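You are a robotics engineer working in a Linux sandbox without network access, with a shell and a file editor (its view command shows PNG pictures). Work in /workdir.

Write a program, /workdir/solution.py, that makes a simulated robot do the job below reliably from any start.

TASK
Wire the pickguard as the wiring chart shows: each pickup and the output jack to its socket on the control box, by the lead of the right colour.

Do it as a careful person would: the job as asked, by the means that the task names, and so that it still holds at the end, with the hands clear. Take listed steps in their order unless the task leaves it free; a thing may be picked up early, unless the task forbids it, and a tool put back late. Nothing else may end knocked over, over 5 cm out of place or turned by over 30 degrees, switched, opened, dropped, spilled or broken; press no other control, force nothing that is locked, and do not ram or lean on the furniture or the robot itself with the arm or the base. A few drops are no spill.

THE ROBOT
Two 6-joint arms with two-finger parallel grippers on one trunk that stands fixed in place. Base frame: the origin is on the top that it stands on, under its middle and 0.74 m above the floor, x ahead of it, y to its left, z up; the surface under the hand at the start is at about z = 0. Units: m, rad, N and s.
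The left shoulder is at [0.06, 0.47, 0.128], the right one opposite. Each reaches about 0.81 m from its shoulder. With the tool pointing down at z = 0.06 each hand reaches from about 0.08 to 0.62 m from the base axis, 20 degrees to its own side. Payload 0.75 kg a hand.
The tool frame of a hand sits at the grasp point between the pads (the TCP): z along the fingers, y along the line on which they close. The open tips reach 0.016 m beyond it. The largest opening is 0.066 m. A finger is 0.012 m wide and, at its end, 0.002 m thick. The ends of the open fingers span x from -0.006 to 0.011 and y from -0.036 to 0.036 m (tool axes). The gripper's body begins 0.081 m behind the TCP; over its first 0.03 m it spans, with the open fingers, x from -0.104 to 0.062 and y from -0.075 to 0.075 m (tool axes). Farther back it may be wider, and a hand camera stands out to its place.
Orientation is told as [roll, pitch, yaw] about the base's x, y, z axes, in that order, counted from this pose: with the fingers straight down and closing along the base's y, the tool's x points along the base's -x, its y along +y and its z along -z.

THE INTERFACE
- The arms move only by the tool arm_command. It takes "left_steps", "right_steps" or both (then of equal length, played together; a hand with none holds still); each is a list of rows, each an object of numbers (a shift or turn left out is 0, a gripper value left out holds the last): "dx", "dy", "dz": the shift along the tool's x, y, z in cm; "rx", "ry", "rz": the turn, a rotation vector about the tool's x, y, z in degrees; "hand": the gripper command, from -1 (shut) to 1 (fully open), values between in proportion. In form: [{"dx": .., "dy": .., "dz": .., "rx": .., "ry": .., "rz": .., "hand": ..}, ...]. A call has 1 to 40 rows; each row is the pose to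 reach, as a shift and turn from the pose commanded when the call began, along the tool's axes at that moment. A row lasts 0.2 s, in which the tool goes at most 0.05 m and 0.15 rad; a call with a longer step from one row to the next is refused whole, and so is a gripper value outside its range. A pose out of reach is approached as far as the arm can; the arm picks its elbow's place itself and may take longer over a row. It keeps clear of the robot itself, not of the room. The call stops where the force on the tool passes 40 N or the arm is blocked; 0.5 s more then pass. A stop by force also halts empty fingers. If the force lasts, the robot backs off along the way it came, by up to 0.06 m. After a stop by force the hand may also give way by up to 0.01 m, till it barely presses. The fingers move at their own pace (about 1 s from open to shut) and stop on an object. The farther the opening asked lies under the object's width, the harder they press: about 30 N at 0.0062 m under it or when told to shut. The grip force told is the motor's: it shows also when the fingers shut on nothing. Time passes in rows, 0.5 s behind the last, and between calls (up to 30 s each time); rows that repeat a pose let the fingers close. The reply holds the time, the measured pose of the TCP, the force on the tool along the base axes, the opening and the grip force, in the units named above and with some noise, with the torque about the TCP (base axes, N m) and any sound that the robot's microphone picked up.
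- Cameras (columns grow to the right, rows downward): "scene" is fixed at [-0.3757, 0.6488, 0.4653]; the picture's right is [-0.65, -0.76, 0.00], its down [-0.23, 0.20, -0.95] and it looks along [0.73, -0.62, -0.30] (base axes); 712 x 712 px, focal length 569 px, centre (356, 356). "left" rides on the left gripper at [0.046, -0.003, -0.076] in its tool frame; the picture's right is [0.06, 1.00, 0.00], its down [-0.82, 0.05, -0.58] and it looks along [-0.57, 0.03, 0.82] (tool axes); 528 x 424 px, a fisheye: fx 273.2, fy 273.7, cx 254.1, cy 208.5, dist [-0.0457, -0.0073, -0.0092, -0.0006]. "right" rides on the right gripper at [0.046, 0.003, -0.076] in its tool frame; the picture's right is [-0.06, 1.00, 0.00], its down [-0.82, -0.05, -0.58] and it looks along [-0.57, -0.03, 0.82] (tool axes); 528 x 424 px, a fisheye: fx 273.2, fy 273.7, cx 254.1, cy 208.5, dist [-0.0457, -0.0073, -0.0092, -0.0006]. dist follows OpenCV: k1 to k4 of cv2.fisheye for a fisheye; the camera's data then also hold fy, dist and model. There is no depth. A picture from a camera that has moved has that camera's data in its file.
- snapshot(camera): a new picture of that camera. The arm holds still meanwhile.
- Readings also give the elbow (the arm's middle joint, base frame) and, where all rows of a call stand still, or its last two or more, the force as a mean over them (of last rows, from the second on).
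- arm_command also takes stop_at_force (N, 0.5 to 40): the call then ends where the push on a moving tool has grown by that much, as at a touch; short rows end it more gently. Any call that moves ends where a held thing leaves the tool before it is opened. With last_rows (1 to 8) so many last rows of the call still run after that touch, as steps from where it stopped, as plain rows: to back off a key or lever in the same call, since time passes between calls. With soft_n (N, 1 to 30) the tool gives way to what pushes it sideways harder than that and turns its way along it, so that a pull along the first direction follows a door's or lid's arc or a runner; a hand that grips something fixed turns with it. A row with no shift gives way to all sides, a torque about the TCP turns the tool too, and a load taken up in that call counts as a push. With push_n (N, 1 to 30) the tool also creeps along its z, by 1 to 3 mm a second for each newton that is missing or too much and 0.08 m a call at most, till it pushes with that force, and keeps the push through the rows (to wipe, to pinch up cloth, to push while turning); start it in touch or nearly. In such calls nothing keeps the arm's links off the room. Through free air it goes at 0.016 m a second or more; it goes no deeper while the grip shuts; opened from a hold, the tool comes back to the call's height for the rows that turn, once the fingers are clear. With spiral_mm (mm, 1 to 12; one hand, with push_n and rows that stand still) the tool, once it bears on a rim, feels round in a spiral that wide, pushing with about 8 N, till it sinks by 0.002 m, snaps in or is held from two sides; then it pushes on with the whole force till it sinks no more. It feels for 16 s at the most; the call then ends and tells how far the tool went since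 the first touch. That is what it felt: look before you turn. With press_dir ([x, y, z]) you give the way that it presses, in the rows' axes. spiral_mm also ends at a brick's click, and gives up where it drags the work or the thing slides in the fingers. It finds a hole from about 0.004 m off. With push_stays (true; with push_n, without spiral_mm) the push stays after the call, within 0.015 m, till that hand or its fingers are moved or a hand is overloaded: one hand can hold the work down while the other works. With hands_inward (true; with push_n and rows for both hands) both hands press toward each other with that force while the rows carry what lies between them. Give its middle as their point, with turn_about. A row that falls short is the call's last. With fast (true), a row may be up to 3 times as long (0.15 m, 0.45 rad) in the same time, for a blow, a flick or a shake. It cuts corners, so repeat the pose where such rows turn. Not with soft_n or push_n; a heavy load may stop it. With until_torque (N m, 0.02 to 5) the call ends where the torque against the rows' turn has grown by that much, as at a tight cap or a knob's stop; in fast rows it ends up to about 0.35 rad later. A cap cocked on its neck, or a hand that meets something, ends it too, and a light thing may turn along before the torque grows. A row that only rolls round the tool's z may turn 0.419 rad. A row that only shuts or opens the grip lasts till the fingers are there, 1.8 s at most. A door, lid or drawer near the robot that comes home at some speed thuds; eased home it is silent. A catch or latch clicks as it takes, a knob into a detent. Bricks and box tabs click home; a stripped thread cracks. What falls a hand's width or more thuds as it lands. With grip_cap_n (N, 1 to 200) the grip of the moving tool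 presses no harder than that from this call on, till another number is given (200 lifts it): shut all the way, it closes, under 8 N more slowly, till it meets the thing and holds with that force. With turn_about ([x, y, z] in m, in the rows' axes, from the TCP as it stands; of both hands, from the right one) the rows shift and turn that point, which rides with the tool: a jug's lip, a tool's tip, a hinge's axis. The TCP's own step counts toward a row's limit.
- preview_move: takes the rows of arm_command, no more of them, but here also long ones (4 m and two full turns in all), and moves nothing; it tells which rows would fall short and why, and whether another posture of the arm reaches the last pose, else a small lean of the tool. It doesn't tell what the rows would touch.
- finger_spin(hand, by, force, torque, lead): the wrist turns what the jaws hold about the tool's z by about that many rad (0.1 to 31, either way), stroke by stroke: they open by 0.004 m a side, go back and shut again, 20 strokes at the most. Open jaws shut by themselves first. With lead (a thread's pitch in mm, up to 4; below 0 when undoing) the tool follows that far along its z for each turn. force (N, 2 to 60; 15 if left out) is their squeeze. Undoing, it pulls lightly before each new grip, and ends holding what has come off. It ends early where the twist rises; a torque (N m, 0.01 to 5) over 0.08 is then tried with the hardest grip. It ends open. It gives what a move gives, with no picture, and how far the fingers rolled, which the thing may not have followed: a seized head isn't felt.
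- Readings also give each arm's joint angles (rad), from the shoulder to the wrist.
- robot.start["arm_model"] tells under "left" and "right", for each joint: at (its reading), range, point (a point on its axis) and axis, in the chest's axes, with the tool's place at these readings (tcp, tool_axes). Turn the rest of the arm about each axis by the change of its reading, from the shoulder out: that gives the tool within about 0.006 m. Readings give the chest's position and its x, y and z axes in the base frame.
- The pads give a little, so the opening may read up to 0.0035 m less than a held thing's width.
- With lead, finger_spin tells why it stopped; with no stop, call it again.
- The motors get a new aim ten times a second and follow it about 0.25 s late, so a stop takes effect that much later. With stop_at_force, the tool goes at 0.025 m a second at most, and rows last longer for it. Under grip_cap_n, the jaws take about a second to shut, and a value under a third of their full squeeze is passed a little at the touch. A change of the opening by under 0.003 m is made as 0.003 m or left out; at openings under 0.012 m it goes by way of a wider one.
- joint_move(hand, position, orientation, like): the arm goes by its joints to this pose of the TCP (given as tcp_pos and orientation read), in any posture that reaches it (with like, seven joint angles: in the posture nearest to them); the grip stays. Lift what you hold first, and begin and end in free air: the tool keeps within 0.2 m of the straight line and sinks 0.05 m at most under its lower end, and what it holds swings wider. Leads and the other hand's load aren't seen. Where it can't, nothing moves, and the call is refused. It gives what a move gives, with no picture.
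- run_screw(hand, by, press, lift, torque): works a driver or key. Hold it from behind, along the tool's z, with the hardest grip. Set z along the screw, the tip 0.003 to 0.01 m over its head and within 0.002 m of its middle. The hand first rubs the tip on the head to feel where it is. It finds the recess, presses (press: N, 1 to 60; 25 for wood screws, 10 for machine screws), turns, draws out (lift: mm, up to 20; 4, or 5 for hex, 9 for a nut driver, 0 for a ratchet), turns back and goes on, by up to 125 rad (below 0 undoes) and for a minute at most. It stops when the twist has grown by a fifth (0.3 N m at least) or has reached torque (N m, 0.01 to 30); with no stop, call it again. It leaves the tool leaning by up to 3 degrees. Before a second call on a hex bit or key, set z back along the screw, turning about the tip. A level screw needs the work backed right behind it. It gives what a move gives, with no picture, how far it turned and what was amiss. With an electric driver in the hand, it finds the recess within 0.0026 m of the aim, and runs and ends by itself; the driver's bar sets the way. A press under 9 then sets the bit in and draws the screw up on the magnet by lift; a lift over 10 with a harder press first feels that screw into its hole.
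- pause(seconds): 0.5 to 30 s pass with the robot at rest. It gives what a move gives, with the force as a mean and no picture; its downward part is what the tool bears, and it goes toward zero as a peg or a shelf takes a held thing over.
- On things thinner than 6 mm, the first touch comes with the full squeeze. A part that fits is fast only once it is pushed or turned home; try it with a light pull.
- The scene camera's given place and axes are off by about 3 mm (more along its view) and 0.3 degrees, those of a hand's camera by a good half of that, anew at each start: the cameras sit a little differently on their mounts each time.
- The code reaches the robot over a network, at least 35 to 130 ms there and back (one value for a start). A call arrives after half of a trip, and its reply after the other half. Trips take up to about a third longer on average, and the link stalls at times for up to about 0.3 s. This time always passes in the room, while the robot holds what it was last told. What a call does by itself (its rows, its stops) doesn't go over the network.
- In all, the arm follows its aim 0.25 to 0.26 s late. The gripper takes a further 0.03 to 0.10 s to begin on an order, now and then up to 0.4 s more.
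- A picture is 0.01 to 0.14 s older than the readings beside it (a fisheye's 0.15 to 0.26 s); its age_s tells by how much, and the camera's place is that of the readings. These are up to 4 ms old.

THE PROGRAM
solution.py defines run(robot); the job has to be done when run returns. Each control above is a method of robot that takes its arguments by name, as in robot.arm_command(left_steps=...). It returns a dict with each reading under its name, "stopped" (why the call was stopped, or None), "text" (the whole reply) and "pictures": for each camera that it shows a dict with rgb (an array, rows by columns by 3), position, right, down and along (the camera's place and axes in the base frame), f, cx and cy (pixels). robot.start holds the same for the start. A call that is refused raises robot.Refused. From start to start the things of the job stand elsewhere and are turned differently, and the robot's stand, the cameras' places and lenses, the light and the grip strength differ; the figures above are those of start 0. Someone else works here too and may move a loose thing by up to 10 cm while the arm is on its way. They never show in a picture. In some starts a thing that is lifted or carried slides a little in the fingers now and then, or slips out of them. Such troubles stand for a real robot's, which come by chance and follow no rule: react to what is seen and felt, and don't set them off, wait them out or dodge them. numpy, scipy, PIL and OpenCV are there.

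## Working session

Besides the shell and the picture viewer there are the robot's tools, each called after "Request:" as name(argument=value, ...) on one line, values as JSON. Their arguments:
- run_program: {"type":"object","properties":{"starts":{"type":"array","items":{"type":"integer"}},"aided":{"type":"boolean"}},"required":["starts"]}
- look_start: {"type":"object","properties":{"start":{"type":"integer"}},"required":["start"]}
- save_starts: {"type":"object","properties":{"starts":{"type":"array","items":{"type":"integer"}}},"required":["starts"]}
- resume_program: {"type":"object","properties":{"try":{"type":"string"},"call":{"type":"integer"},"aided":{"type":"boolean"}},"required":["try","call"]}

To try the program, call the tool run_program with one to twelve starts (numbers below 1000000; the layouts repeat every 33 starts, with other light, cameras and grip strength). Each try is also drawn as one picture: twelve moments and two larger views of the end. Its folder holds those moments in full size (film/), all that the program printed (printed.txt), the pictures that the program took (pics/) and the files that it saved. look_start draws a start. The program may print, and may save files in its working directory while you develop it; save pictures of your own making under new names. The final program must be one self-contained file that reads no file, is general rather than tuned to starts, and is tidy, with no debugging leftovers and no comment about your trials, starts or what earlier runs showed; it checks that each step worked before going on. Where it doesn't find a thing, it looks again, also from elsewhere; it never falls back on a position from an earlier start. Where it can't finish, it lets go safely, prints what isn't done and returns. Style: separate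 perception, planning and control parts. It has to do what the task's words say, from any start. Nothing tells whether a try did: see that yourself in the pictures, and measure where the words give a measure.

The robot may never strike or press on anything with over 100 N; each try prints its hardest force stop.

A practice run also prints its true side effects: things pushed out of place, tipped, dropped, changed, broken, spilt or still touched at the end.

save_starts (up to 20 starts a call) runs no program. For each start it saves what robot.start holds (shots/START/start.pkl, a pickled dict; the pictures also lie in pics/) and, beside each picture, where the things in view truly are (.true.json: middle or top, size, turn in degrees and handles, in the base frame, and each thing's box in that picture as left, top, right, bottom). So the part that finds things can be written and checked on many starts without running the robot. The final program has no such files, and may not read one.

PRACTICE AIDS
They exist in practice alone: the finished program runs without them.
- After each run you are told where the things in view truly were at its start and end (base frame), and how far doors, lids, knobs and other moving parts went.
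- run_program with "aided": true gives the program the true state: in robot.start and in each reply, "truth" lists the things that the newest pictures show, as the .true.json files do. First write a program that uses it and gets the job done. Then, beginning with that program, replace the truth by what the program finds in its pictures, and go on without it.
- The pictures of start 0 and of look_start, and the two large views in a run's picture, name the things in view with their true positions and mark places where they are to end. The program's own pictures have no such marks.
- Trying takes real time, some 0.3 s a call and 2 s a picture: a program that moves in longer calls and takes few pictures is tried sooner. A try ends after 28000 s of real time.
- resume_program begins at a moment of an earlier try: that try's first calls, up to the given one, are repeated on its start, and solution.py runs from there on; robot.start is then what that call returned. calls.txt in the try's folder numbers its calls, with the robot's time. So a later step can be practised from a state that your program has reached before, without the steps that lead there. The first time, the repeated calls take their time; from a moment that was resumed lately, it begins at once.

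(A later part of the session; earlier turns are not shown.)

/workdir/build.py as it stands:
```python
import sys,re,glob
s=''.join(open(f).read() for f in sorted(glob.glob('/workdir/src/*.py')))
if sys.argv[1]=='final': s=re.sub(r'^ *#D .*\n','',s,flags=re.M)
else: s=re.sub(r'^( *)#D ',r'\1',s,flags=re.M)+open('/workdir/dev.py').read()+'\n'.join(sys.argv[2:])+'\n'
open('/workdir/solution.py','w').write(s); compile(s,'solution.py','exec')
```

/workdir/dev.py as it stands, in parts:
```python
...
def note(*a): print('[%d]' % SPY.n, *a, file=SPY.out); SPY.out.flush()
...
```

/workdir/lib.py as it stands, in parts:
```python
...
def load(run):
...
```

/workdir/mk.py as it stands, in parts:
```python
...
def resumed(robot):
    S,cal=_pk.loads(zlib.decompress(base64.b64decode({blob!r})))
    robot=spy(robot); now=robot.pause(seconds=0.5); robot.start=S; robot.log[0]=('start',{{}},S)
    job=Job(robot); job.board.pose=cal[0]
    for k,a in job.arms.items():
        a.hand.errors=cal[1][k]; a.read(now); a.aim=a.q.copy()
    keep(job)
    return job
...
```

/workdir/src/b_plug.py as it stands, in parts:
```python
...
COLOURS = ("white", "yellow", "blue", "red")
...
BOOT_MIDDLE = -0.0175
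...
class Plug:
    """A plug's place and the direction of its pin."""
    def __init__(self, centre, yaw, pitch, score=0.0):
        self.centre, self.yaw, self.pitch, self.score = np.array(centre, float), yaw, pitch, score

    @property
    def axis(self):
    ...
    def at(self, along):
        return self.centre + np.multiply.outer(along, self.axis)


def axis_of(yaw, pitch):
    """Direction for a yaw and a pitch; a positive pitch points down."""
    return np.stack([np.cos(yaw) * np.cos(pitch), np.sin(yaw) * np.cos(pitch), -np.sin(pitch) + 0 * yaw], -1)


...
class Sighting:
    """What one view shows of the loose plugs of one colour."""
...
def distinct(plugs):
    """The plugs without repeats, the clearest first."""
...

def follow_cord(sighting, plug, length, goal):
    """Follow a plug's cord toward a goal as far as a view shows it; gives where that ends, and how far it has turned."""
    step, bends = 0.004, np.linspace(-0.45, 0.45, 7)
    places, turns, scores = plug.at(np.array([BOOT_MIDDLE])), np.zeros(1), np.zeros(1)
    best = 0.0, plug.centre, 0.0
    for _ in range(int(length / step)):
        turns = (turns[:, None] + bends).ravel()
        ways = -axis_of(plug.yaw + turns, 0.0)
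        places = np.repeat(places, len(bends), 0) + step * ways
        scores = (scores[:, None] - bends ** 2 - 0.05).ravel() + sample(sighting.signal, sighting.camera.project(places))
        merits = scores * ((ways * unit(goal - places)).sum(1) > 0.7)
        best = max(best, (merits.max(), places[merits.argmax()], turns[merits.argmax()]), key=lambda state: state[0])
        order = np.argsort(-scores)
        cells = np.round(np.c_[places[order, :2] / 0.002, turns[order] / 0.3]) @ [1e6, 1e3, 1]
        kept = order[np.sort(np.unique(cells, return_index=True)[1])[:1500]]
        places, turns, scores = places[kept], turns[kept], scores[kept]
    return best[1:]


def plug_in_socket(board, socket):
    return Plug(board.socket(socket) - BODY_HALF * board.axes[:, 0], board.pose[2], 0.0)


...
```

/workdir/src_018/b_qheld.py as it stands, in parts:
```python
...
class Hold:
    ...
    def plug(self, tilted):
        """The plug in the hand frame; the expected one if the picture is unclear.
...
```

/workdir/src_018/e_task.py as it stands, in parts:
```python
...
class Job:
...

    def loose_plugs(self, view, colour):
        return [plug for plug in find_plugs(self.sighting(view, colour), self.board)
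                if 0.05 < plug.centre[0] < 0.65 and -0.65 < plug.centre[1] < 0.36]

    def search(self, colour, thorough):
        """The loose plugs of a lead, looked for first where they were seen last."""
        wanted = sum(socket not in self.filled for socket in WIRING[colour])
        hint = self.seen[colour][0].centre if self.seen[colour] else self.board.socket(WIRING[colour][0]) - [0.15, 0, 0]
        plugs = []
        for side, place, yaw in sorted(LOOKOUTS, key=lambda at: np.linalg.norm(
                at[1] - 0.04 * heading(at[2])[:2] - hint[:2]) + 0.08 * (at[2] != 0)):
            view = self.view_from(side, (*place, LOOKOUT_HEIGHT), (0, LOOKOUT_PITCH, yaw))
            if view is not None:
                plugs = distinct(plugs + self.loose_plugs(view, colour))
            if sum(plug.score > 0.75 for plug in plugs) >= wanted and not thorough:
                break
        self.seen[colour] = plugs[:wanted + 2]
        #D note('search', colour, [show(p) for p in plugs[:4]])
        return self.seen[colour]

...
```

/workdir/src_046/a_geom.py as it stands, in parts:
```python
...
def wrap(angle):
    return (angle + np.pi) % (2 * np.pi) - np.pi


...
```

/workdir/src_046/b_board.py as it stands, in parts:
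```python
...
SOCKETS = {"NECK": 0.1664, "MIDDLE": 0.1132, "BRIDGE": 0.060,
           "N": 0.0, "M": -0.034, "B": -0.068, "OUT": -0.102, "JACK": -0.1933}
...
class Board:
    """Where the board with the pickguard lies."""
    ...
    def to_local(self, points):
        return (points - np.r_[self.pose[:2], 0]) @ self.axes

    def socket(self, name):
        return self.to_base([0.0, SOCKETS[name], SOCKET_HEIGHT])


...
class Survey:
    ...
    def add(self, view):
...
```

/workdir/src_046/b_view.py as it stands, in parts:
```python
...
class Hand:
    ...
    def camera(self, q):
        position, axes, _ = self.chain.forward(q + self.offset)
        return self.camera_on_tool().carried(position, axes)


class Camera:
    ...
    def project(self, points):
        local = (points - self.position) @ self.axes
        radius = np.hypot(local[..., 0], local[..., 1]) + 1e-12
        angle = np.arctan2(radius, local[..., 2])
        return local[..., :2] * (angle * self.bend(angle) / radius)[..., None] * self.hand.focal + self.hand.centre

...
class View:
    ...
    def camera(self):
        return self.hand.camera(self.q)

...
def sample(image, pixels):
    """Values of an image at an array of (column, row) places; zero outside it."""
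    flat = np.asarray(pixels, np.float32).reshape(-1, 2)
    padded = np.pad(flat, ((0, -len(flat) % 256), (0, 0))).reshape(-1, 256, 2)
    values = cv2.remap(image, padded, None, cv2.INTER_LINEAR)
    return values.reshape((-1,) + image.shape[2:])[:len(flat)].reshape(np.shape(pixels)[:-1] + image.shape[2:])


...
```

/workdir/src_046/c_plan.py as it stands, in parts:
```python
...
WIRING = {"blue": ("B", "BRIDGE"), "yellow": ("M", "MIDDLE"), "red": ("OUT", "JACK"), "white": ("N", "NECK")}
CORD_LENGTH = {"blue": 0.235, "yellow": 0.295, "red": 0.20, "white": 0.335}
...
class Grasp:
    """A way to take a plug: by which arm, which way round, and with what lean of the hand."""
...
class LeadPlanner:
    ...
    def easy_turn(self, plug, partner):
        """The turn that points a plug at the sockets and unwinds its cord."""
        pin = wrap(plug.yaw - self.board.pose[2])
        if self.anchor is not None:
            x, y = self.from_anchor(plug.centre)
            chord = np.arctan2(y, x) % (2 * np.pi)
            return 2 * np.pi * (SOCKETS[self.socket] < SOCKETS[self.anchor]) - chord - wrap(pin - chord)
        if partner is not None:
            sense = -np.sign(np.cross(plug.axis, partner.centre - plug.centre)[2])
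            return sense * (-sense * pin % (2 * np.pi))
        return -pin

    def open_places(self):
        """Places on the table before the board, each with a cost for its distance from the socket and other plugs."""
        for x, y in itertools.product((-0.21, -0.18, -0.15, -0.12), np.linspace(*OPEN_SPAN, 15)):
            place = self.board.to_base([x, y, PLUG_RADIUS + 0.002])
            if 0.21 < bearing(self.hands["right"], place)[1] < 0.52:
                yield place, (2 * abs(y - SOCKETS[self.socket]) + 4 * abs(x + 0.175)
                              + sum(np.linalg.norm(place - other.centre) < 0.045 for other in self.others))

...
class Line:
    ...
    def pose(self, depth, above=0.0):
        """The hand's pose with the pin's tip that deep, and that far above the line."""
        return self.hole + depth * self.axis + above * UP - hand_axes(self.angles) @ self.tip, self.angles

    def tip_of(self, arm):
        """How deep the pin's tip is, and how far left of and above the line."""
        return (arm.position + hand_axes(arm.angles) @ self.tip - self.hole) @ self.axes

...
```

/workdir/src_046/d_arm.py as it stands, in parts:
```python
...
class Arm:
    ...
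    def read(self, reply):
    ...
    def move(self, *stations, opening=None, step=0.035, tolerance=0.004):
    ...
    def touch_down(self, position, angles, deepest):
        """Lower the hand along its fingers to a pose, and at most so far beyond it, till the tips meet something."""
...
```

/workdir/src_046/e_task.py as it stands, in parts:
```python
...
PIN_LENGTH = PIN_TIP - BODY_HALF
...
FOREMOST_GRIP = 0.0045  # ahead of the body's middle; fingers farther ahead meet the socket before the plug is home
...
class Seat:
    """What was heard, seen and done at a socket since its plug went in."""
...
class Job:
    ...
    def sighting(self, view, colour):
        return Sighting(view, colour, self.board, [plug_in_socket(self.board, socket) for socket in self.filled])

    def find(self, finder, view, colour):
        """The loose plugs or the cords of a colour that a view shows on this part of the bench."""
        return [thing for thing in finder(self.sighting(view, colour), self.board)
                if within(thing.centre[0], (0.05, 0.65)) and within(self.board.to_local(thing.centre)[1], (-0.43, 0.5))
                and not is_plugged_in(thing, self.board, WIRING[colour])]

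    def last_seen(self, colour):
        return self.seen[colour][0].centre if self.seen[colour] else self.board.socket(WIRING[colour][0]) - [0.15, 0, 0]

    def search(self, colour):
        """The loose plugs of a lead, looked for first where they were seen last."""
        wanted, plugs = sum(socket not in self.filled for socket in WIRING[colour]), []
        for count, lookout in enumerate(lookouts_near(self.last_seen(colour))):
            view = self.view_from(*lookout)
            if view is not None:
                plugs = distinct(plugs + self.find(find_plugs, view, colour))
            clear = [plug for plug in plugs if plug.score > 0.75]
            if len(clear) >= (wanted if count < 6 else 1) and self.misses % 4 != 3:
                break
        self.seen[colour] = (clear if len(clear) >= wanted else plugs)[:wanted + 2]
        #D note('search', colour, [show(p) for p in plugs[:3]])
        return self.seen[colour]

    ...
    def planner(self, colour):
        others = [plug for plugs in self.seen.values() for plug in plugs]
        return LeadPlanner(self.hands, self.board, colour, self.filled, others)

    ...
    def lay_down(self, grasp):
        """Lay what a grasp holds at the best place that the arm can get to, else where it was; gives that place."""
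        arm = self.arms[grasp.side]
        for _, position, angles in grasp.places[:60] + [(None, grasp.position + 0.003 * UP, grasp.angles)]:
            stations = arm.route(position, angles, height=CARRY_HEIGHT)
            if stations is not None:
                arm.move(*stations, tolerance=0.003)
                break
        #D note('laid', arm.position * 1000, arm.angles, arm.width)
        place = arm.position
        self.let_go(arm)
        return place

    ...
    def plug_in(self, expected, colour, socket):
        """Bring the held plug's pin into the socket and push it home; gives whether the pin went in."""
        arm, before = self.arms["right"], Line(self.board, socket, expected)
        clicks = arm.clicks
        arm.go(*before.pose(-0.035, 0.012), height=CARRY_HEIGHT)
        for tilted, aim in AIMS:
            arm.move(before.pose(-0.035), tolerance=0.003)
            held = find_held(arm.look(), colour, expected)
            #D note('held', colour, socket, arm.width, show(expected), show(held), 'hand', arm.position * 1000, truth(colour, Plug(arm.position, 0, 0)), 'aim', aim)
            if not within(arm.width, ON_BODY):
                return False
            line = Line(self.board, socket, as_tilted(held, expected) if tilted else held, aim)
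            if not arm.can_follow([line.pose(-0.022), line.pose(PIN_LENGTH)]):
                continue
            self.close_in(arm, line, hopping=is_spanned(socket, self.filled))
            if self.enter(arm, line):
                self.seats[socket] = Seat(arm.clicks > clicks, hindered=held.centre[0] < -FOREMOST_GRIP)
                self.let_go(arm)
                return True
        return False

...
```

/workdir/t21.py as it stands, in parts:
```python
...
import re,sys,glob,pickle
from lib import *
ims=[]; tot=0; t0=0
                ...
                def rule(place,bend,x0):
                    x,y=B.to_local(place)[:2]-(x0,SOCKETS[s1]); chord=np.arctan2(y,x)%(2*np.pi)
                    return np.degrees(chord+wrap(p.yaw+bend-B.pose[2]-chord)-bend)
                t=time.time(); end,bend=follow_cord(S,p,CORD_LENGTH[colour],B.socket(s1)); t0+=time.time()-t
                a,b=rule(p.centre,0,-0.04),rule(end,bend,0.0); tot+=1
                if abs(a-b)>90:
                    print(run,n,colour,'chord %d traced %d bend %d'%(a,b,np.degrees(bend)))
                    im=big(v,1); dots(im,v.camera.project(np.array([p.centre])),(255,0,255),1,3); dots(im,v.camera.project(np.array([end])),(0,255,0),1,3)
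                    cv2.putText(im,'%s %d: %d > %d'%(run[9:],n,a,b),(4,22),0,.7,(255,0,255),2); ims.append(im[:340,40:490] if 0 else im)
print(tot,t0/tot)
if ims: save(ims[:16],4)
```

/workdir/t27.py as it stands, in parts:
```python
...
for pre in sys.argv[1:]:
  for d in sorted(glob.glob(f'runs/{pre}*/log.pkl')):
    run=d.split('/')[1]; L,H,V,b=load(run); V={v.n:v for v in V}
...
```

View /workdir/v/m.png

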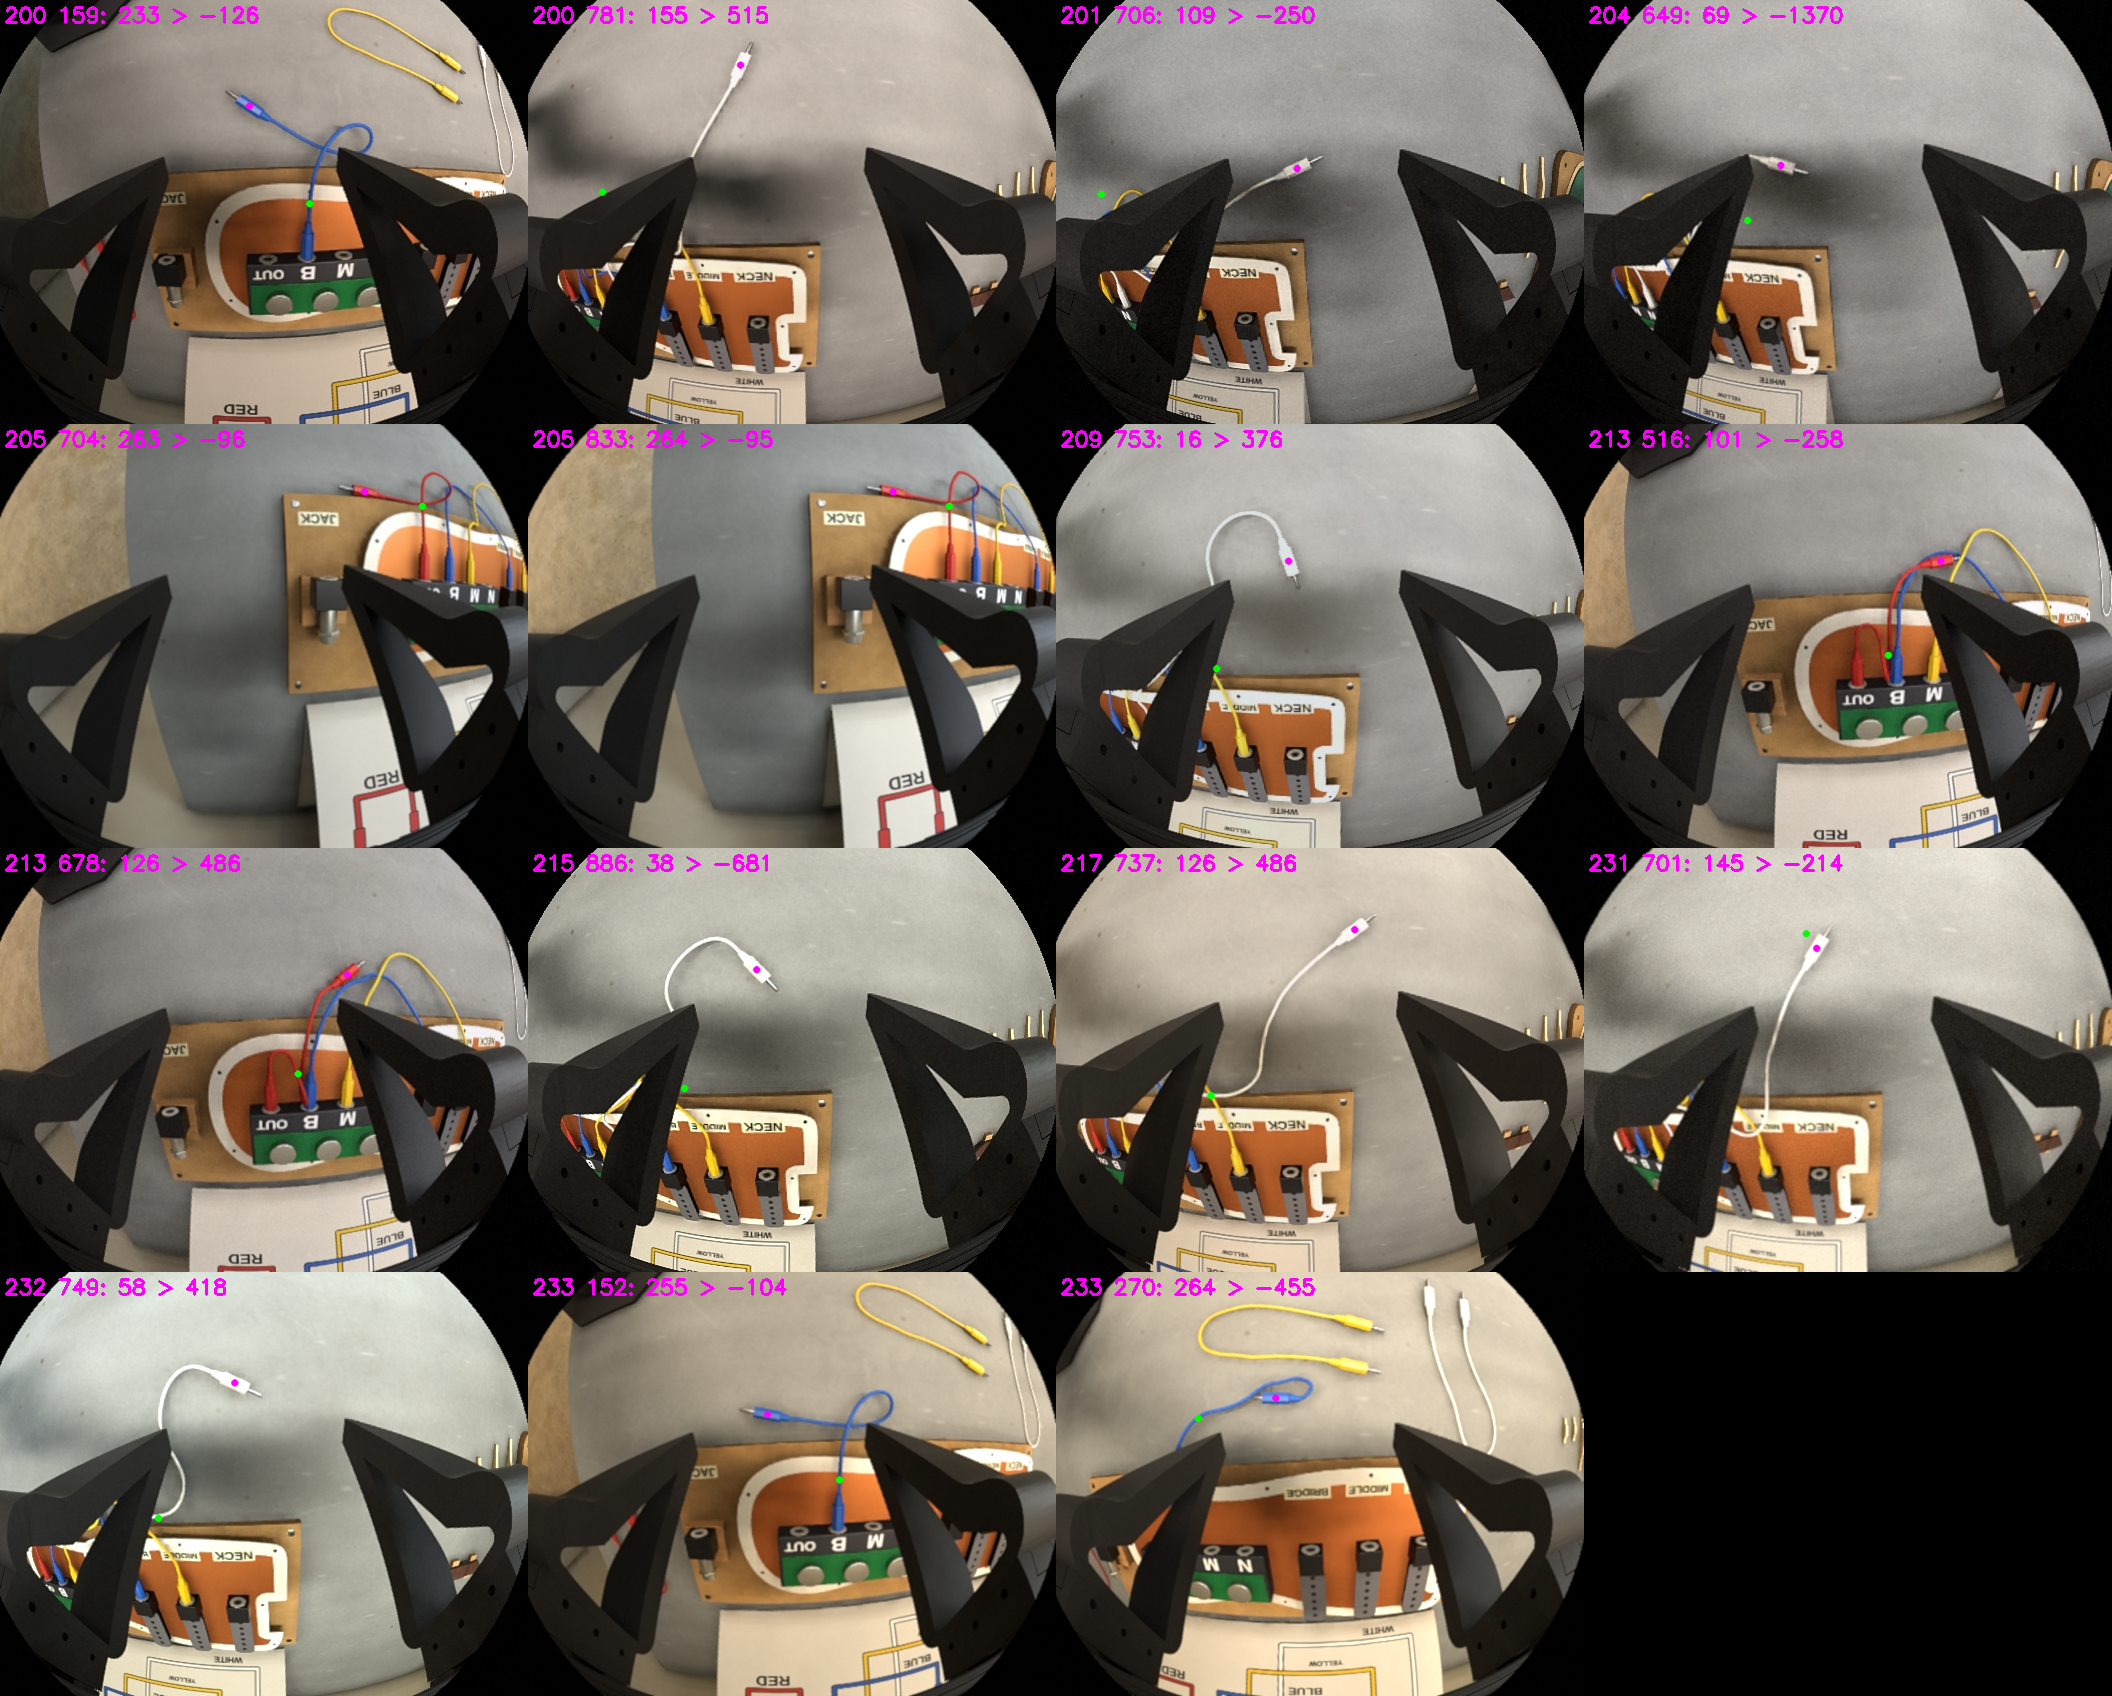

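```bash
cd /workdir && python3 - <<'E'
import re
p='src/b_plug.py'; s=open(p).read()
a=s.index('def follow_cord'); b=s.index('def plug_in_socket')
s=s[:a]+'''def cord_turning(sighting, plug, length, other_end):
    """How far a cord turns on its way from a plug to its other one; None unless the view shows nearly all of it."""
    step, bends, best = 0.004, np.linspace(-0.33, 0.33, 7), (0.0, None)
    places, turns, scores = plug.at(np.array([BOOT_MIDDLE])), np.zeros(1), np.zeros(1)
    goal = sighting.camera.project(other_end.at(-0.03))
    for count in range(1, int(length / step)):
        turns = (turns[:, None] + bends).ravel()
        places = np.repeat(places, len(bends), 0) - step * axis_of(plug.yaw + turns, 0.0)
        pixels = sighting.camera.project(places)
        scores = (scores[:, None] - bends ** 2).ravel() + sample(sighting.signal, pixels)
        rest = wrap(other_end.yaw - plug.yaw - np.pi - turns)
        merits = (scores - 0.3 * count) * (np.linalg.norm(pixels - goal, axis=1) < 12) * (np.abs(rest) < 1)
        best = max(best, (merits.max(), (turns + rest)[merits.argmax()]), key=lambda end: end[0])
        order = np.argsort(-scores)
        cells = np.round(np.c_[places[order, :2] / 0.002, turns[order] / 0.3]) @ [1e6, 1e3, 1]
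        kept = order[np.sort(np.unique(cells, return_index=True)[1])[:1500]]
        places, turns, scores = places[kept], turns[kept], scores[kept]
    global MERIT; MERIT = best[0]
    return best[1]


'''+s[b:]
open(p,'w').write(s)
s=open('t21.py').read()
s=s.replace("end,bend=follow_cord(S,p,CORD_LENGTH[colour],B.socket(s1));","bend=cord_turning(S,p,CORD_LENGTH[colour],plug_in_socket(B,s1)); end=p.centre;")
s=s.replace("a,b=rule(p.centre,0,-0.04),rule(end,bend,0.0); tot+=1","a=rule(p.centre,0,-0.04); b=a if bend is None else 180-np.degrees(bend); tot+=1; got+=bend is not None")
s=s.replace("tot=0;","tot=0; got=0;").replace("print(tot,","print(tot,got,").replace("np.degrees(bend)))\n                    im","np.degrees(bend)),MERIT)\n                    im")
open('t21.py','w').write(s)
E
time python3 t21.py 038 043 046; ls runs | cut -c1-3 | uniq -c | tr '\n' ' '; ls runs/*/cal.pkl | cut -c6-8 | uniq -c | tr '\n' ' '
```

```text
      1 002       1 005       3 006       1 007       1 008       2 009       2 010       1 011       1 012       2 013       1 014       1 015       1 016       1 017       8 018       8 019       1 020       1 021       1 022      10 023       1 024      10 025       1 026       1 027       2 028       8 029       8 030      10 031      12 032      11 033       1 035       1 036       1 037      12 038       1 039       1 040       1 041       1 042      12 043       1 044       1 045      12 046       2 013       1 014       1 015       1 016       1 017       8 018       8 019       1 020       1 021       1 022      10 023       1 024      10 025       1 026       1 027       2 028       8 029       8 030       1 035       1 036       1 037      12 038       1 039       1 040       1 041       1 042      12 043       1 044       1 045      12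 046 Traceback (most recent call last):
  File "/workdir/t21.py", line 25, in <module>
    print(run,n,colour,'chord %d traced %d bend %d'%(a,b,np.degrees(bend)),MERIT)
                                                                           ^^^^^
NameError: name 'MERIT' is not defined

real	0m37.070s
user	0m35.325s
sys	0m1.913s
```

```bash
cd /workdir && sed -i 's/,MERIT)/,lib.MERIT)/; s/^from lib import \*/from lib import *; import lib/' t21.py && time python3 t21.py 025 029 030 038 043 046
```

```text
046_start233 152 blue chord 255 traced -104 bend 284 6.1028888878107
290 167 0.11421490784349113
real	1m1.574s
user	0m56.599s
sys	0m3.107s
```

```bash
cd /workdir && cat > t22.py <<'E'
import re,sys,glob,pickle
from lib import *
C=[]
for pre in sys.argv[1:]:
  for f in sorted(glob.glob(f'runs/{pre}*/trace.txt')):
    run=f.split('/')[1]; L,H,V,B=load(run); filled=set()
    for l in open(f):
        m=re.match(r'\[(\d+)\] (\S+) (.*)',l)
        if not m: continue
        n,k,r=int(m[1]),m[2],m[3]
        if k=='gap' and float(re.findall(r'\[([-\d.]+)\]',r)[-1])>.45: filled.add(r.split()[0])
        if k=='search':
            colour=r.split()[0]; s1,s2=WIRING[colour]
            if s1 in filled and s2 not in filled:
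                P=[((float(a)/1e3,float(b)/1e3,float(z)/1e3),np.radians(float(y)),0,float(s)) for a,b,z,y,s in re.findall(r'\(([-\d.]+) ([-\d.]+) ([-\d.]+) y(\d+) p\S+ s([\d.]+)\)',r)]
                if not P: continue
                v=[v for v in V if v.n<=n][-1]; v.rgb=v.rgb.astype(np.uint8); v.free=v.free.astype(np.uint8); v.truth=None
                C.append((run,n,colour,P[0],B,v,set(filled)))
pickle.dump(C,open('/tmp/loops.pkl','wb'))
E
python3 t22.py 025 029 030 038 043 046
cat > t23.py <<'E'
from lib import *
import lib
C=pickle.load(open('/tmp/loops.pkl','rb'))
def ct(sighting, plug, length, other_end, mb, thr, rad):
    step, bends, best = 0.004, np.linspace(-mb, mb, 7), (0.0, None)
    places, turns, scores = plug.at(np.array([BOOT_MIDDLE])), np.zeros(1), np.zeros(1)
    goal = sighting.camera.project(other_end.at(-0.03))
    for count in range(1, int(length / step)):
        turns = (turns[:, None] + bends).ravel()
        places = np.repeat(places, len(bends), 0) - step * axis_of(plug.yaw + turns, 0.0)
        pixels = sighting.camera.project(places)
        scores = (scores[:, None] - bends ** 2).ravel() + sample(sighting.signal, pixels)
        rest = wrap(other_end.yaw - plug.yaw - np.pi - turns)
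        merits = (scores - thr * count) * (np.linalg.norm(pixels - goal, axis=1) < rad) * (np.abs(rest) < 1)
        best = max(best, (merits.max(), (turns + rest)[merits.argmax()]), key=lambda end: end[0])
        order = np.argsort(-scores)
        cells = np.round(np.c_[places[order, :2] / 0.002, turns[order] / 0.3]) @ [1e6, 1e3, 1]
        kept = order[np.sort(np.unique(cells, return_index=True)[1])[:1500]]
        places, turns, scores = places[kept], turns[kept], scores[kept]
    return best
PS=[(1.0,.33,.3,12),(1.15,.33,.3,15),(1.15,.42,.3,15),(1.15,.42,.25,15),(1.15,.5,.25,15)]
got=np.zeros(len(PS))
for run,n,colour,P,B,v,filled in C:
    v.rgb=v.rgb.astype(np.float32); v.free=v.free.astype(np.float32); p=Plug(*P); s1=WIRING[colour][0]
    S=Sighting(v,colour,B,[plug_in_socket(B,s) for s in filled]); v.rgb=v.free=None
    x,y=B.to_local(p.centre)[:2]-(-.04,SOCKETS[s1]); chord=np.arctan2(y,x)%(2*np.pi); a=np.degrees(chord+wrap(p.yaw-B.pose[2]-chord))
    R=[ct(S,p,k*CORD_LENGTH[colour],plug_in_socket(B,s1),*r) for k,*r in PS]; got+=[r[1] is not None for r in R]
    b=[a if r[1] is None else 180-np.degrees(r[1]) for r in R]
    if max(abs(a-np.array(b)))>90: print(run,n,colour,'%d'%a,' '.join('%5d(%.1f)'%(x,r[0]) for x,r in zip(b,R)))
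print(got)
E
time python3 t23.py
```

```text
025_start23 376 yellow 112   112(0.0)   112(0.0)   112(0.0)   472(1.8)   112(1.9)
030_start7 495 red 250   250(3.3)  -109(3.8)  -109(9.0)  -109(11.7)  -109(11.2)
038_start200 159 blue 233   233(5.0)  -126(6.7)  -126(7.0)  -126(10.1)  -126(10.0)
038_start205 556 red 264   264(3.0)   264(3.0)   -95(8.4)   -95(11.0)   -95(11.2)
038_start205 704 red 263   263(0.0)   -96(7.0)   -96(7.2)   -96(9.9)   -96(10.0)
038_start205 833 red 264   264(0.0)   -95(6.3)   -95(7.8)   -95(10.5)   -95(10.4)
043_start213 490 red 101   101(0.8)   101(0.8)   101(1.1)   101(2.5)  -258(5.5)
043_start213 516 red 101   101(0.9)   101(0.9)   101(1.2)  -258(3.9)  -258(5.7)
043_start213 678 red 126   126(0.8)   126(0.8)   126(1.5)  -233(3.3)  -233(4.8)
046_start233 152 blue 255  -104(6.1)  -104(6.2)  -104(6.2)  -104(9.0)  -104(9.2)
046_start233 270 blue 264   264(0.0)   264(0.0)   264(0.0)   -95(2.8)   -95(4.9)
[167. 188. 189. 214. 212.]
real	3m43.578s
user	3m43.361s
sys	0m0.248s
```

```bash
cd /workdir && cat > t24.py <<'E'
import re,sys,glob,pickle,numpy as np
rows=[]
for pre in sys.argv[1:]:
  for f in sorted(glob.glob(f'runs/{pre}*/trace.txt')):
    run=f.split('/')[1]; cur=None
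    for l in open(f):
        m=re.match(r'\[(\d+)\] (\S+) (.*)',l)
        if not m: continue
        n,k,r=int(m[1]),m[2],m[3]
        if k=='held': sock=r.split()[1]; hx=float(re.findall(r'\(([-\d.]+) ',r)[1])
        if k=='pushed' and r.startswith('True'): cur=[run,sock,hx,float(re.findall(r'[-\d.]+',r)[0]),'snap' in r]
        if k=='gap' and cur: rows.append(cur+[float(re.findall(r'[-\d.]+',r)[0])]); cur=None
print(len(rows))
A=np.array([r[2:] for r in rows],float); s=A[:,2]>0
print('depth pct',np.percentile(A[s,1],[1,10,50,90,99]),'gap pct',np.percentile(A[s,3],[1,10,50,90,99]))
e=A[:,0]-(A[:,1]-13.5)
print('end offset pct',np.percentile(e[s],[1,5,10,25,50,90]))
for r,x in sorted(zip(rows,e),key=lambda t:t[1])[:28]: print(r,round(x,1))
print()
for r,x in sorted(zip(rows,e),key=lambda t:-t[0][5])[:14]: print(r,round(x,1))
E
python3 t24.py 029 030 038 043 046
```

```text
352
depth pct [12.0678 12.608  13.54   14.371  17.7383] gap pct [-1.47   -1.071  -0.565   0.13    0.4761]
end offset pct [-4.5815 -3.302  -2.553  -1.6325 -0.695   1.151 ]
['038_start201', 'M', -1.4, 17.61, True, 0.23] -5.5
['046_start233', 'M', -2.4, 15.87, True, -0.48] -4.8
['046_start235', 'JACK', -1.7, 16.54, True, -0.32] -4.7
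['046_start227', 'JACK', 0.8, 18.94, True, -1.04] -4.6
['030_start11', 'OUT', -0.7, 17.29, True, -0.2] -4.5
['038_start207', 'JACK', -0.0, 17.75, True, -0.82] -4.2
['043_start217', 'N', 1.9, 19.56, True, -1.28] -4.2
['038_start201', 'NECK', 0.1, 17.72, True, -0.8] -4.1
['038_start206', 'M', -4.4, 13.08, True, 0.0] -4.0
['046_start227', 'OUT', 1.4, 18.81, True, 0.43] -3.9
['043_start221', 'MIDDLE', -5.0, 12.37, True, 0.13] -3.9
['046_start232', 'JACK', -0.1, 17.26, True, -0.73] -3.9
['038_start203', 'MIDDLE', -3.7, 13.61, True, -0.15] -3.8
['038_start205', 'M', -3.9, 13.26, True, -0.22] -3.7
['046_start229', 'M', -4.0, 12.95, True, -0.5] -3.4
['038_start206', 'N', -3.7, 13.23, True, -0.33] -3.4
['038_start200', 'M', -4.6, 12.24, True, 0.11] -3.3
['043_start221', 'N', -3.2, 13.6, True, -1.24] -3.3
['043_start219', 'M', -4.2, 12.57, True, -0.24] -3.3
['043_start214', 'MIDDLE', -3.1, 13.4, True, -0.04] -3.0
['043_start223', 'N', -2.8, 13.69, True, -0.49] -3.0
['038_start203', 'NECK', -2.4, 13.99, True, -0.81] -2.9
['038_start209', 'B', -2.1, 14.2, True, -0.35] -2.8
['043_start219', 'BRIDGE', -2.6, 13.65, True, -0.37] -2.8
['038_start206', 'MIDDLE', -3.6, 12.61, True, 0.44] -2.7
['043_start223', 'OUT', -1.3, 14.89, True, -0.89] -2.7
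['038_start205', 'MIDDLE', -3.1, 13.09, True, 0.35] -2.7
['046_start229', 'MIDDLE', -3.1, 13.07, True, -0.02] -2.7

['030_start0', 'NECK', 0.5, 7.74, False, 6.56] 6.3
['046_start235', 'BRIDGE', 0.3, 9.95, False, 5.75] 3.9
['043_start214', 'NECK', -0.9, 9.45, False, 5.59] 3.2
['038_start200', 'JACK', -0.9, 9.46, False, 5.57] 3.1
['038_start208', 'NECK', 2.1, 10.95, False, 5.23] 4.6
['030_start29', 'NECK', -1.9, 8.61, False, 5.15] 3.0
['043_start215', 'NECK', -1.4, 11.02, False, 4.96] 1.1
['046_start230', 'M', 0.1, 9.63, False, 4.96] 4.0
['046_start229', 'N', -0.7, 9.32, False, 4.94] 3.5
['046_start226', 'N', 0.1, 10.86, False, 4.65] 2.7
['043_start220', 'MIDDLE', -2.0, 7.94, False, 4.56] 3.6
['046_start228', 'OUT', 1.6, 16.51, False, 4.15] -1.4
['043_start215', 'MIDDLE', -2.2, 13.37, True, 0.67] -2.1
['038_start210', 'MIDDLE', -0.7, 12.28, True, 0.55] 0.5
```

```bash
cd /workdir && cat > t25.py <<'E'
import pickle,sys,glob,numpy as np,collections,re
from lib import *
C=collections.Counter()
for pre in sys.argv[1:]:
  for f in sorted(glob.glob(f'runs/{pre}*/log.pkl')):
    L=pickle.load(open(f,'rb')); B=Board(pickle.load(open(f.replace('log.pkl','cal.pkl'),'rb'))[0]); last={}
    gaps={}
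    for l in open(f.replace('log.pkl','trace.txt')):
        m=re.match(r'\[(\d+)\] gap (\S+) \[ *([-\d.]+)',l)
        if m: gaps[m[2]]=float(m[3])
    for i,(n,k,r) in enumerate(L):
        for t in r.get('truth',[]):
            if 'plug' in t['name']:
                for s in SOCKETS:
                    if np.linalg.norm(np.array(t['centre'])-plug_in_socket(B,s).centre)<0.012: last[s]=t
    for s,t in last.items():
        x=round(t['centre'][0]*1000)%50; C[s,x]+=1
        if x<43: print(f.split('/')[1],s,t,gaps[s])
print(sorted(C.items()))
E
python3 t25.py 029 030 038 043 046; grep -n "" runs/046_start227/trace.txt | awk -F'[][]' '$0~/held red OUT/{f=1} f&&c++<42' | grep -v torque | cut -c1-170 | cut -d: -f2-
```

```text
046_start227 OUT {'name': 'red plug', 'centre': [0.392, -0.268, 0.038], 'size': [0.01, 0.01, 0.047], 'yaw': -90.0, 'tilt': 91, 'foot_top_z': [0.033, 0.044]} 0.19
[(('B', 43), 18), (('B', 44), 26), (('BRIDGE', 43), 20), (('BRIDGE', 44), 24), (('JACK', 43), 17), (('JACK', 44), 26), (('M', 43), 24), (('M', 44), 20), (('MIDDLE', 43), 21), (('MIDDLE', 44), 23), (('N', 43), 17), (('N', 44), 27), (('NECK', 43), 36), (('NECK', 44), 8), (('OUT', 42), 1), (('OUT', 43), 18), (('OUT', 44), 25)]
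[435] held red OUT 0.009 (0.3 0.0 -10.2 y0 p0.1 s0.00) (1.4 -0.7 -10.3 y0 p0.1 s0.82) hand [ 349.02 -267.35   46.9 ] TRUE [ 346. -269.   36.] y0 t90 aim (0, 0)
[443] glide [-2.28 -1.23 -0.58] aim (0, 0) pitch -0.00
[444]   push 0.0 [0. 0.] [-2.76 -0.49 -1.3 ] [-2.8, -2.3, 2.1] 0.009 
[445]   push 2.0 [0. 0.] [-2.56 -0.79 -2.05] [-5.2, -2.5, 0.2] 0.009 
[446]   push 4.0 [0. 0.] [-0.5  -2.62 -2.01] [-6.3, -3.0, 0.3] 0.009 
[446] pushed False [-0.5  -2.62 -2.01] NO CLICK 4.0
[454] glide [-3.06 -1.12  0.61] aim (0, 0) pitch -0.00
[455]   push 0.0 [0. 0.] [-0.35  0.37 -0.18] [-4.6, -3.1, 2.1] 0.009 
[456]   push 0.0 [0. 0.] [ 0.09  0.56 -0.4 ] [-11.3, -5.7, 2.6] 0.009 
[457]   push 2.0 [0. 0.] [ 0.07  0.92 -0.81] [-13.7, -6.1, 2.5] 0.009 
[458]   push 4.0 [0. 0.] [ 0.6   0.58 -0.78] [-13.3, -5.6, 2.7] 0.009 
[459]   push 6.0 [0. 0.] [ 4.07  0.16 -0.52] [-10.4, -3.2, -0.5] 0.009 
[460]   push 6.0 [0. 0.] [ 7.49  0.24 -0.17] [-16.2, -5.6, 0.7] 0.009 
[461]   push 6.0 [0. 0.] [ 7.78  0.08 -0.69] [-21.0, -6.6, 4.9] 0.009 
[462]   push 8.0 [0. 0.] [ 7.75  0.03 -0.74] [-20.6, -5.8, 3.7] 0.009 
[463]   push 10.0 [0. 0.] [ 7.99  0.2  -0.9 ] [-24.2, -6.6, 2.5] 0.009 
[464]   push 12.0 [0. 0.] [ 8.08  0.2  -0.89] [-25.3, -6.6, 2.7] 0.009 
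[465]   push 14.0 [0. 0.] [10.09  0.18 -0.76] [-25.6, -6.3, 2.2] 0.009 
[466]   push 14.0 [0. 0.] [10.91  0.41 -0.82] [-27.0, -8.1, 1.7] 0.0091 
[467]   push 14.0 [0. 0.] [12.02  0.2  -0.76] [-26.6, -7.9, 1.9] 0.0091 
[468]   push 14.0 [0. 0.] [13.6   0.29 -0.95] [-27.6, -8.8, -0.8] 0.0091 
[469]   push 14.0 [0. 0.] [15.24  0.2  -0.6 ] [-27.1, -8.0, 0.0] 0.009 
[470]   push 14.0 [0. 0.] [18.81 -0.24 -0.29] [-24.6, -5.4, -1.2] 0.0091 snap
```

```bash
cd /workdir && python3 - <<'E'
import pickle,re,glob,numpy as np
D=[]
for f in sorted(glob.glob('runs/046*/log.pkl')):
    L=pickle.load(open(f,'rb'))
    for l in open(f.replace('log.pkl','trace.txt')):
        m=re.match(r'\[(\d+)\] pushed True',l)
        if m:
            n=int(m[1]); D.append((L[n+1][2]['right_tcp_pos'][0]-L[n][2]['right_tcp_pos'][0])*1000)
print(np.percentile(D,[0,10,50,90,100]))
E
python3 - <<'E'
p='/workdir/src/b_plug.py'; s=open(p).read()
a=s.index('def cord_turning'); b=s.index('def plug_in_socket')
s=s[:a]+'''def cord_turning(sighting, plug, length, other_end):
    """How far a cord turns on its way from a plug to its other one; None unless the view shows nearly all of it."""
    step, bends, best = 0.004, np.linspace(-0.42, 0.42, 7), (0.0, None)
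    places, turns, scores = plug.at(np.array([BOOT_MIDDLE])), np.zeros(1), np.zeros(1)
    goal = sighting.camera.project(other_end.at(-0.03))
    for _ in range(int(1.15 * length / step)):
        turns = (turns[:, None] + bends).ravel()
        places = np.repeat(places, len(bends), 0) - step * axis_of(plug.yaw + turns, 0.0)
        pixels = sighting.camera.project(places)
        scores = (scores[:, None] - bends ** 2 - 0.3).ravel() + sample(sighting.signal, pixels)
        rest = wrap(other_end.yaw - plug.yaw - np.pi - turns)
        merits = scores * (np.linalg.norm(pixels - goal, axis=1) < 15) * (np.abs(rest) < 1)
        best = max(best, (merits.max(), (turns + rest)[merits.argmax()]), key=lambda end: end[0])
        # Of the ways that have come to about the same place and direction, only the best goes on.
        order = np.argsort(-scores)
        cells = np.round(np.c_[places[order, :2] / 0.002, turns[order] / 0.3]) @ [1e6, 1e3, 1]
        kept = order[np.sort(np.unique(cells, return_index=True)[1])[:1500]]
        places, turns, scores = places[kept], turns[kept], scores[kept]
    return best[1]


'''+s[b:]
s=s.replace('''np.array(centre, float), yaw, pitch, score
''','''np.array(centre, float), yaw, pitch, score
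        self.turning = None     # of its cord up to the lead's plugged end, where that was seen
''')
open(p,'w').write(s)

p='/workdir/src/c_plan.py'; s=open(p).read()
s=s.replace('''            return 2 * np.pi * (SOCKETS[self.socket] < SOCKETS[self.anchor]) - chord - wrap(pin - chord)
''','''            wound = chord + wrap(pin - chord) if plug.turning is None else np.pi - plug.turning
            return 2 * np.pi * (SOCKETS[self.socket] < SOCKETS[self.anchor]) - wound
''')
s=s.replace('''        """Places on the table before the board, each with a cost for its distance from the socket and other plugs."""
''','''        """Places on the table before the board, each with a cost for its distance from the socket and other leads."""
        leads = [other.at(np.linspace(-0.1, 0.0, 6)) for other in self.others]
''')
s=s.replace('''+ sum(np.linalg.norm(place - other.centre) < 0.045 for other in self.others))''',
'''+ sum(np.linalg.norm(lead - place, axis=1).min() < 0.04 for lead in leads))''')
open(p,'w').write(s)

p='/workdir/src/e_task.py'; s=open(p).read()
s=s.replace('''    def last_seen(self, colour):''','''    def loose_plugs(self, view, colour):
        """The loose plugs that a view shows of a lead, with the clearest one's cord followed to the plugged end."""
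        plugs = self.find(find_plugs, view, colour)
        for plug, socket in zip(plugs, self.filled.intersection(WIRING[colour])):
            plug.turning = cord_turning(self.sighting(view, colour), plug, CORD_LENGTH[colour],
                                        plug_in_socket(self.board, socket))
            #D note('turning', plug.turning and round(180 - np.degrees(plug.turning)))
        return plugs

    def last_seen(self, colour):''')
s=s.replace("plugs = distinct(plugs + self.find(find_plugs, view, colour))","plugs = distinct(plugs + self.loose_plugs(view, colour))")
s=s.replace('''        others = [plug for plugs in self.seen.values() for plug in plugs]
''','''        others = [plug for other in COLOURS if other != colour for plug in self.seen[other]]
''') if 0 else s
s=s.replace('''                arm.move(*stations, tolerance=0.003)
                break
''','''                arm.move(*stations[:-1], tolerance=0.015)
                arm.touch_down(position, angles, 0.0)
                break
''')
s=s.replace('''                self.seats[socket] = Seat(arm.clicks > clicks, hindered=held.centre[0] < -FOREMOST_GRIP)
''','''                slipped = max(line.tip_of(arm)[0] - PIN_LENGTH, 0.0)
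                self.seats[socket] = Seat(arm.clicks > clicks, hindered=slipped - held.centre[0] > FOREMOST_GRIP)
''')
open(p,'w').write(s)
E
grep -n "FOREMOST_GRIP =" src/e_task.py
```

```text
[-0.4 -0.1  0.   0.1  0.3]
12:FOREMOST_GRIP = 0.0045  # ahead of the body's middle; fingers farther ahead meet the socket before the plug is home
```

```bash
cd /workdir && sed -i 's/^FOREMOST_GRIP = 0.0045  # ahead of the body.s middle; fingers farther ahead meet/FOREMOST_GRIP = 0.0035  # ahead of the body'"'"'s middle; fingers farther on may meet/' src/e_task.py && grep -n "FOREMOST_GRIP =" src/e_task.py && cat > x/e10.py <<'E'
def _run(robot):
    job=resumed(robot)
    job.filled={'B'}; job.parked={'left'}
    g=Grasp('right',Plug((0.252,-0.116,0.005),1.45,0),False,0,1.45)
    g.places=[(0,np.array([0.2222,-0.1535,0.0172]),np.zeros(3))]
    job.lay_down(g)
    job.search('blue')
def verdict(): pass
E
python3 mk.py 046_start233 x/e10.py
```

```text
12:FOREMOST_GRIP = 0.0035  # ahead of the body's middle; fingers farther on may meet the socket before the plug is home
```

Request:
resume_program(try="046_start233", call=261, aided=true)

```text
start 233: the program ran to its end; ended at 254 s after 20 calls; force stops 0; side effects: none; picture: runs/047_start233/film.png
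truly, at the start (base frame, m): white lead middle [0.266, 0.059, 0.002]; white plug middle [0.167, 0.023, 0.005], turned 83.0 degrees; white plug middle [0.172, 0.065, 0.005], turned 83.0 degrees; yellow lead middle [0.2, -0.143, 0.002]; yellow plug middle [0.206, -0.05, 0.005], turned -17.0 degrees; yellow plug middle [0.246, -0.063, 0.005], turned -17.0 degrees; blue lead middle [0.228, -0.375, 0.002]; blue plug middle [0.249, -0.297, 0.005], turned -30.0 degrees; blue plug middle [0.286, -0.318, 0.005], turned -30.0 degrees; red lead middle [0.481, -0.466, 0.002]; red plug middle [0.413, -0.5, 0.005], turned 100.0 degrees; red plug middle [0.405, -0.458, 0.005], turned 100.0 degrees; long tone bar middle [0.315, 0.37, 0.007], turned 0.0 degrees; bridge plate middle [0.435, 0.31, 0.01], turned 0.0 degrees; plate rest middle [0.435, 0.31, 0.004], turned -90.0 degrees; short tone bar middle [0.305, 0.33, 0.006], turned 0.0 degrees
truly, at the end (base frame, m): white lead middle [0.266, 0.059, 0.002]; white plug middle [0.167, 0.023, 0.005], turned 83.0 degrees; white plug middle [0.172, 0.065, 0.005], turned 83.0 degrees; yellow lead middle [0.205, -0.145, 0.002]; yellow plug middle [0.206, -0.05, 0.005], turned -16.0 degrees; yellow plug middle [0.247, -0.065, 0.005], turned -7.0 degrees; blue lead middle [0.284, -0.2, 0.031]; blue plug middle [0.222, -0.15, 0.005], turned 156.0 degrees; blue plug middle [0.394, -0.234, 0.038], turned -90.0 degrees; red lead middle [0.481, -0.466, 0.002]; red plug middle [0.413, -0.5, 0.005], turned 100.0 degrees; red plug middle [0.405, -0.458, 0.005], turned 100.0 degrees; long tone bar middle [0.315, 0.37, 0.007], turned 0.0 degrees; short tone bar middle [0.305, 0.33, 0.006], turned 0.0 degrees; finger brace middle [0.29,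 0.29, 0.005], turned 0.0 degrees; finger brace middle [0.295, 0.255, 0.005], turned -2.0 degrees
```

```bash
cd /workdir && python3 build.py dev; df -h /workdir | tail -1
```

```text
/dev/vda        252G   14G   68G  18% /
```

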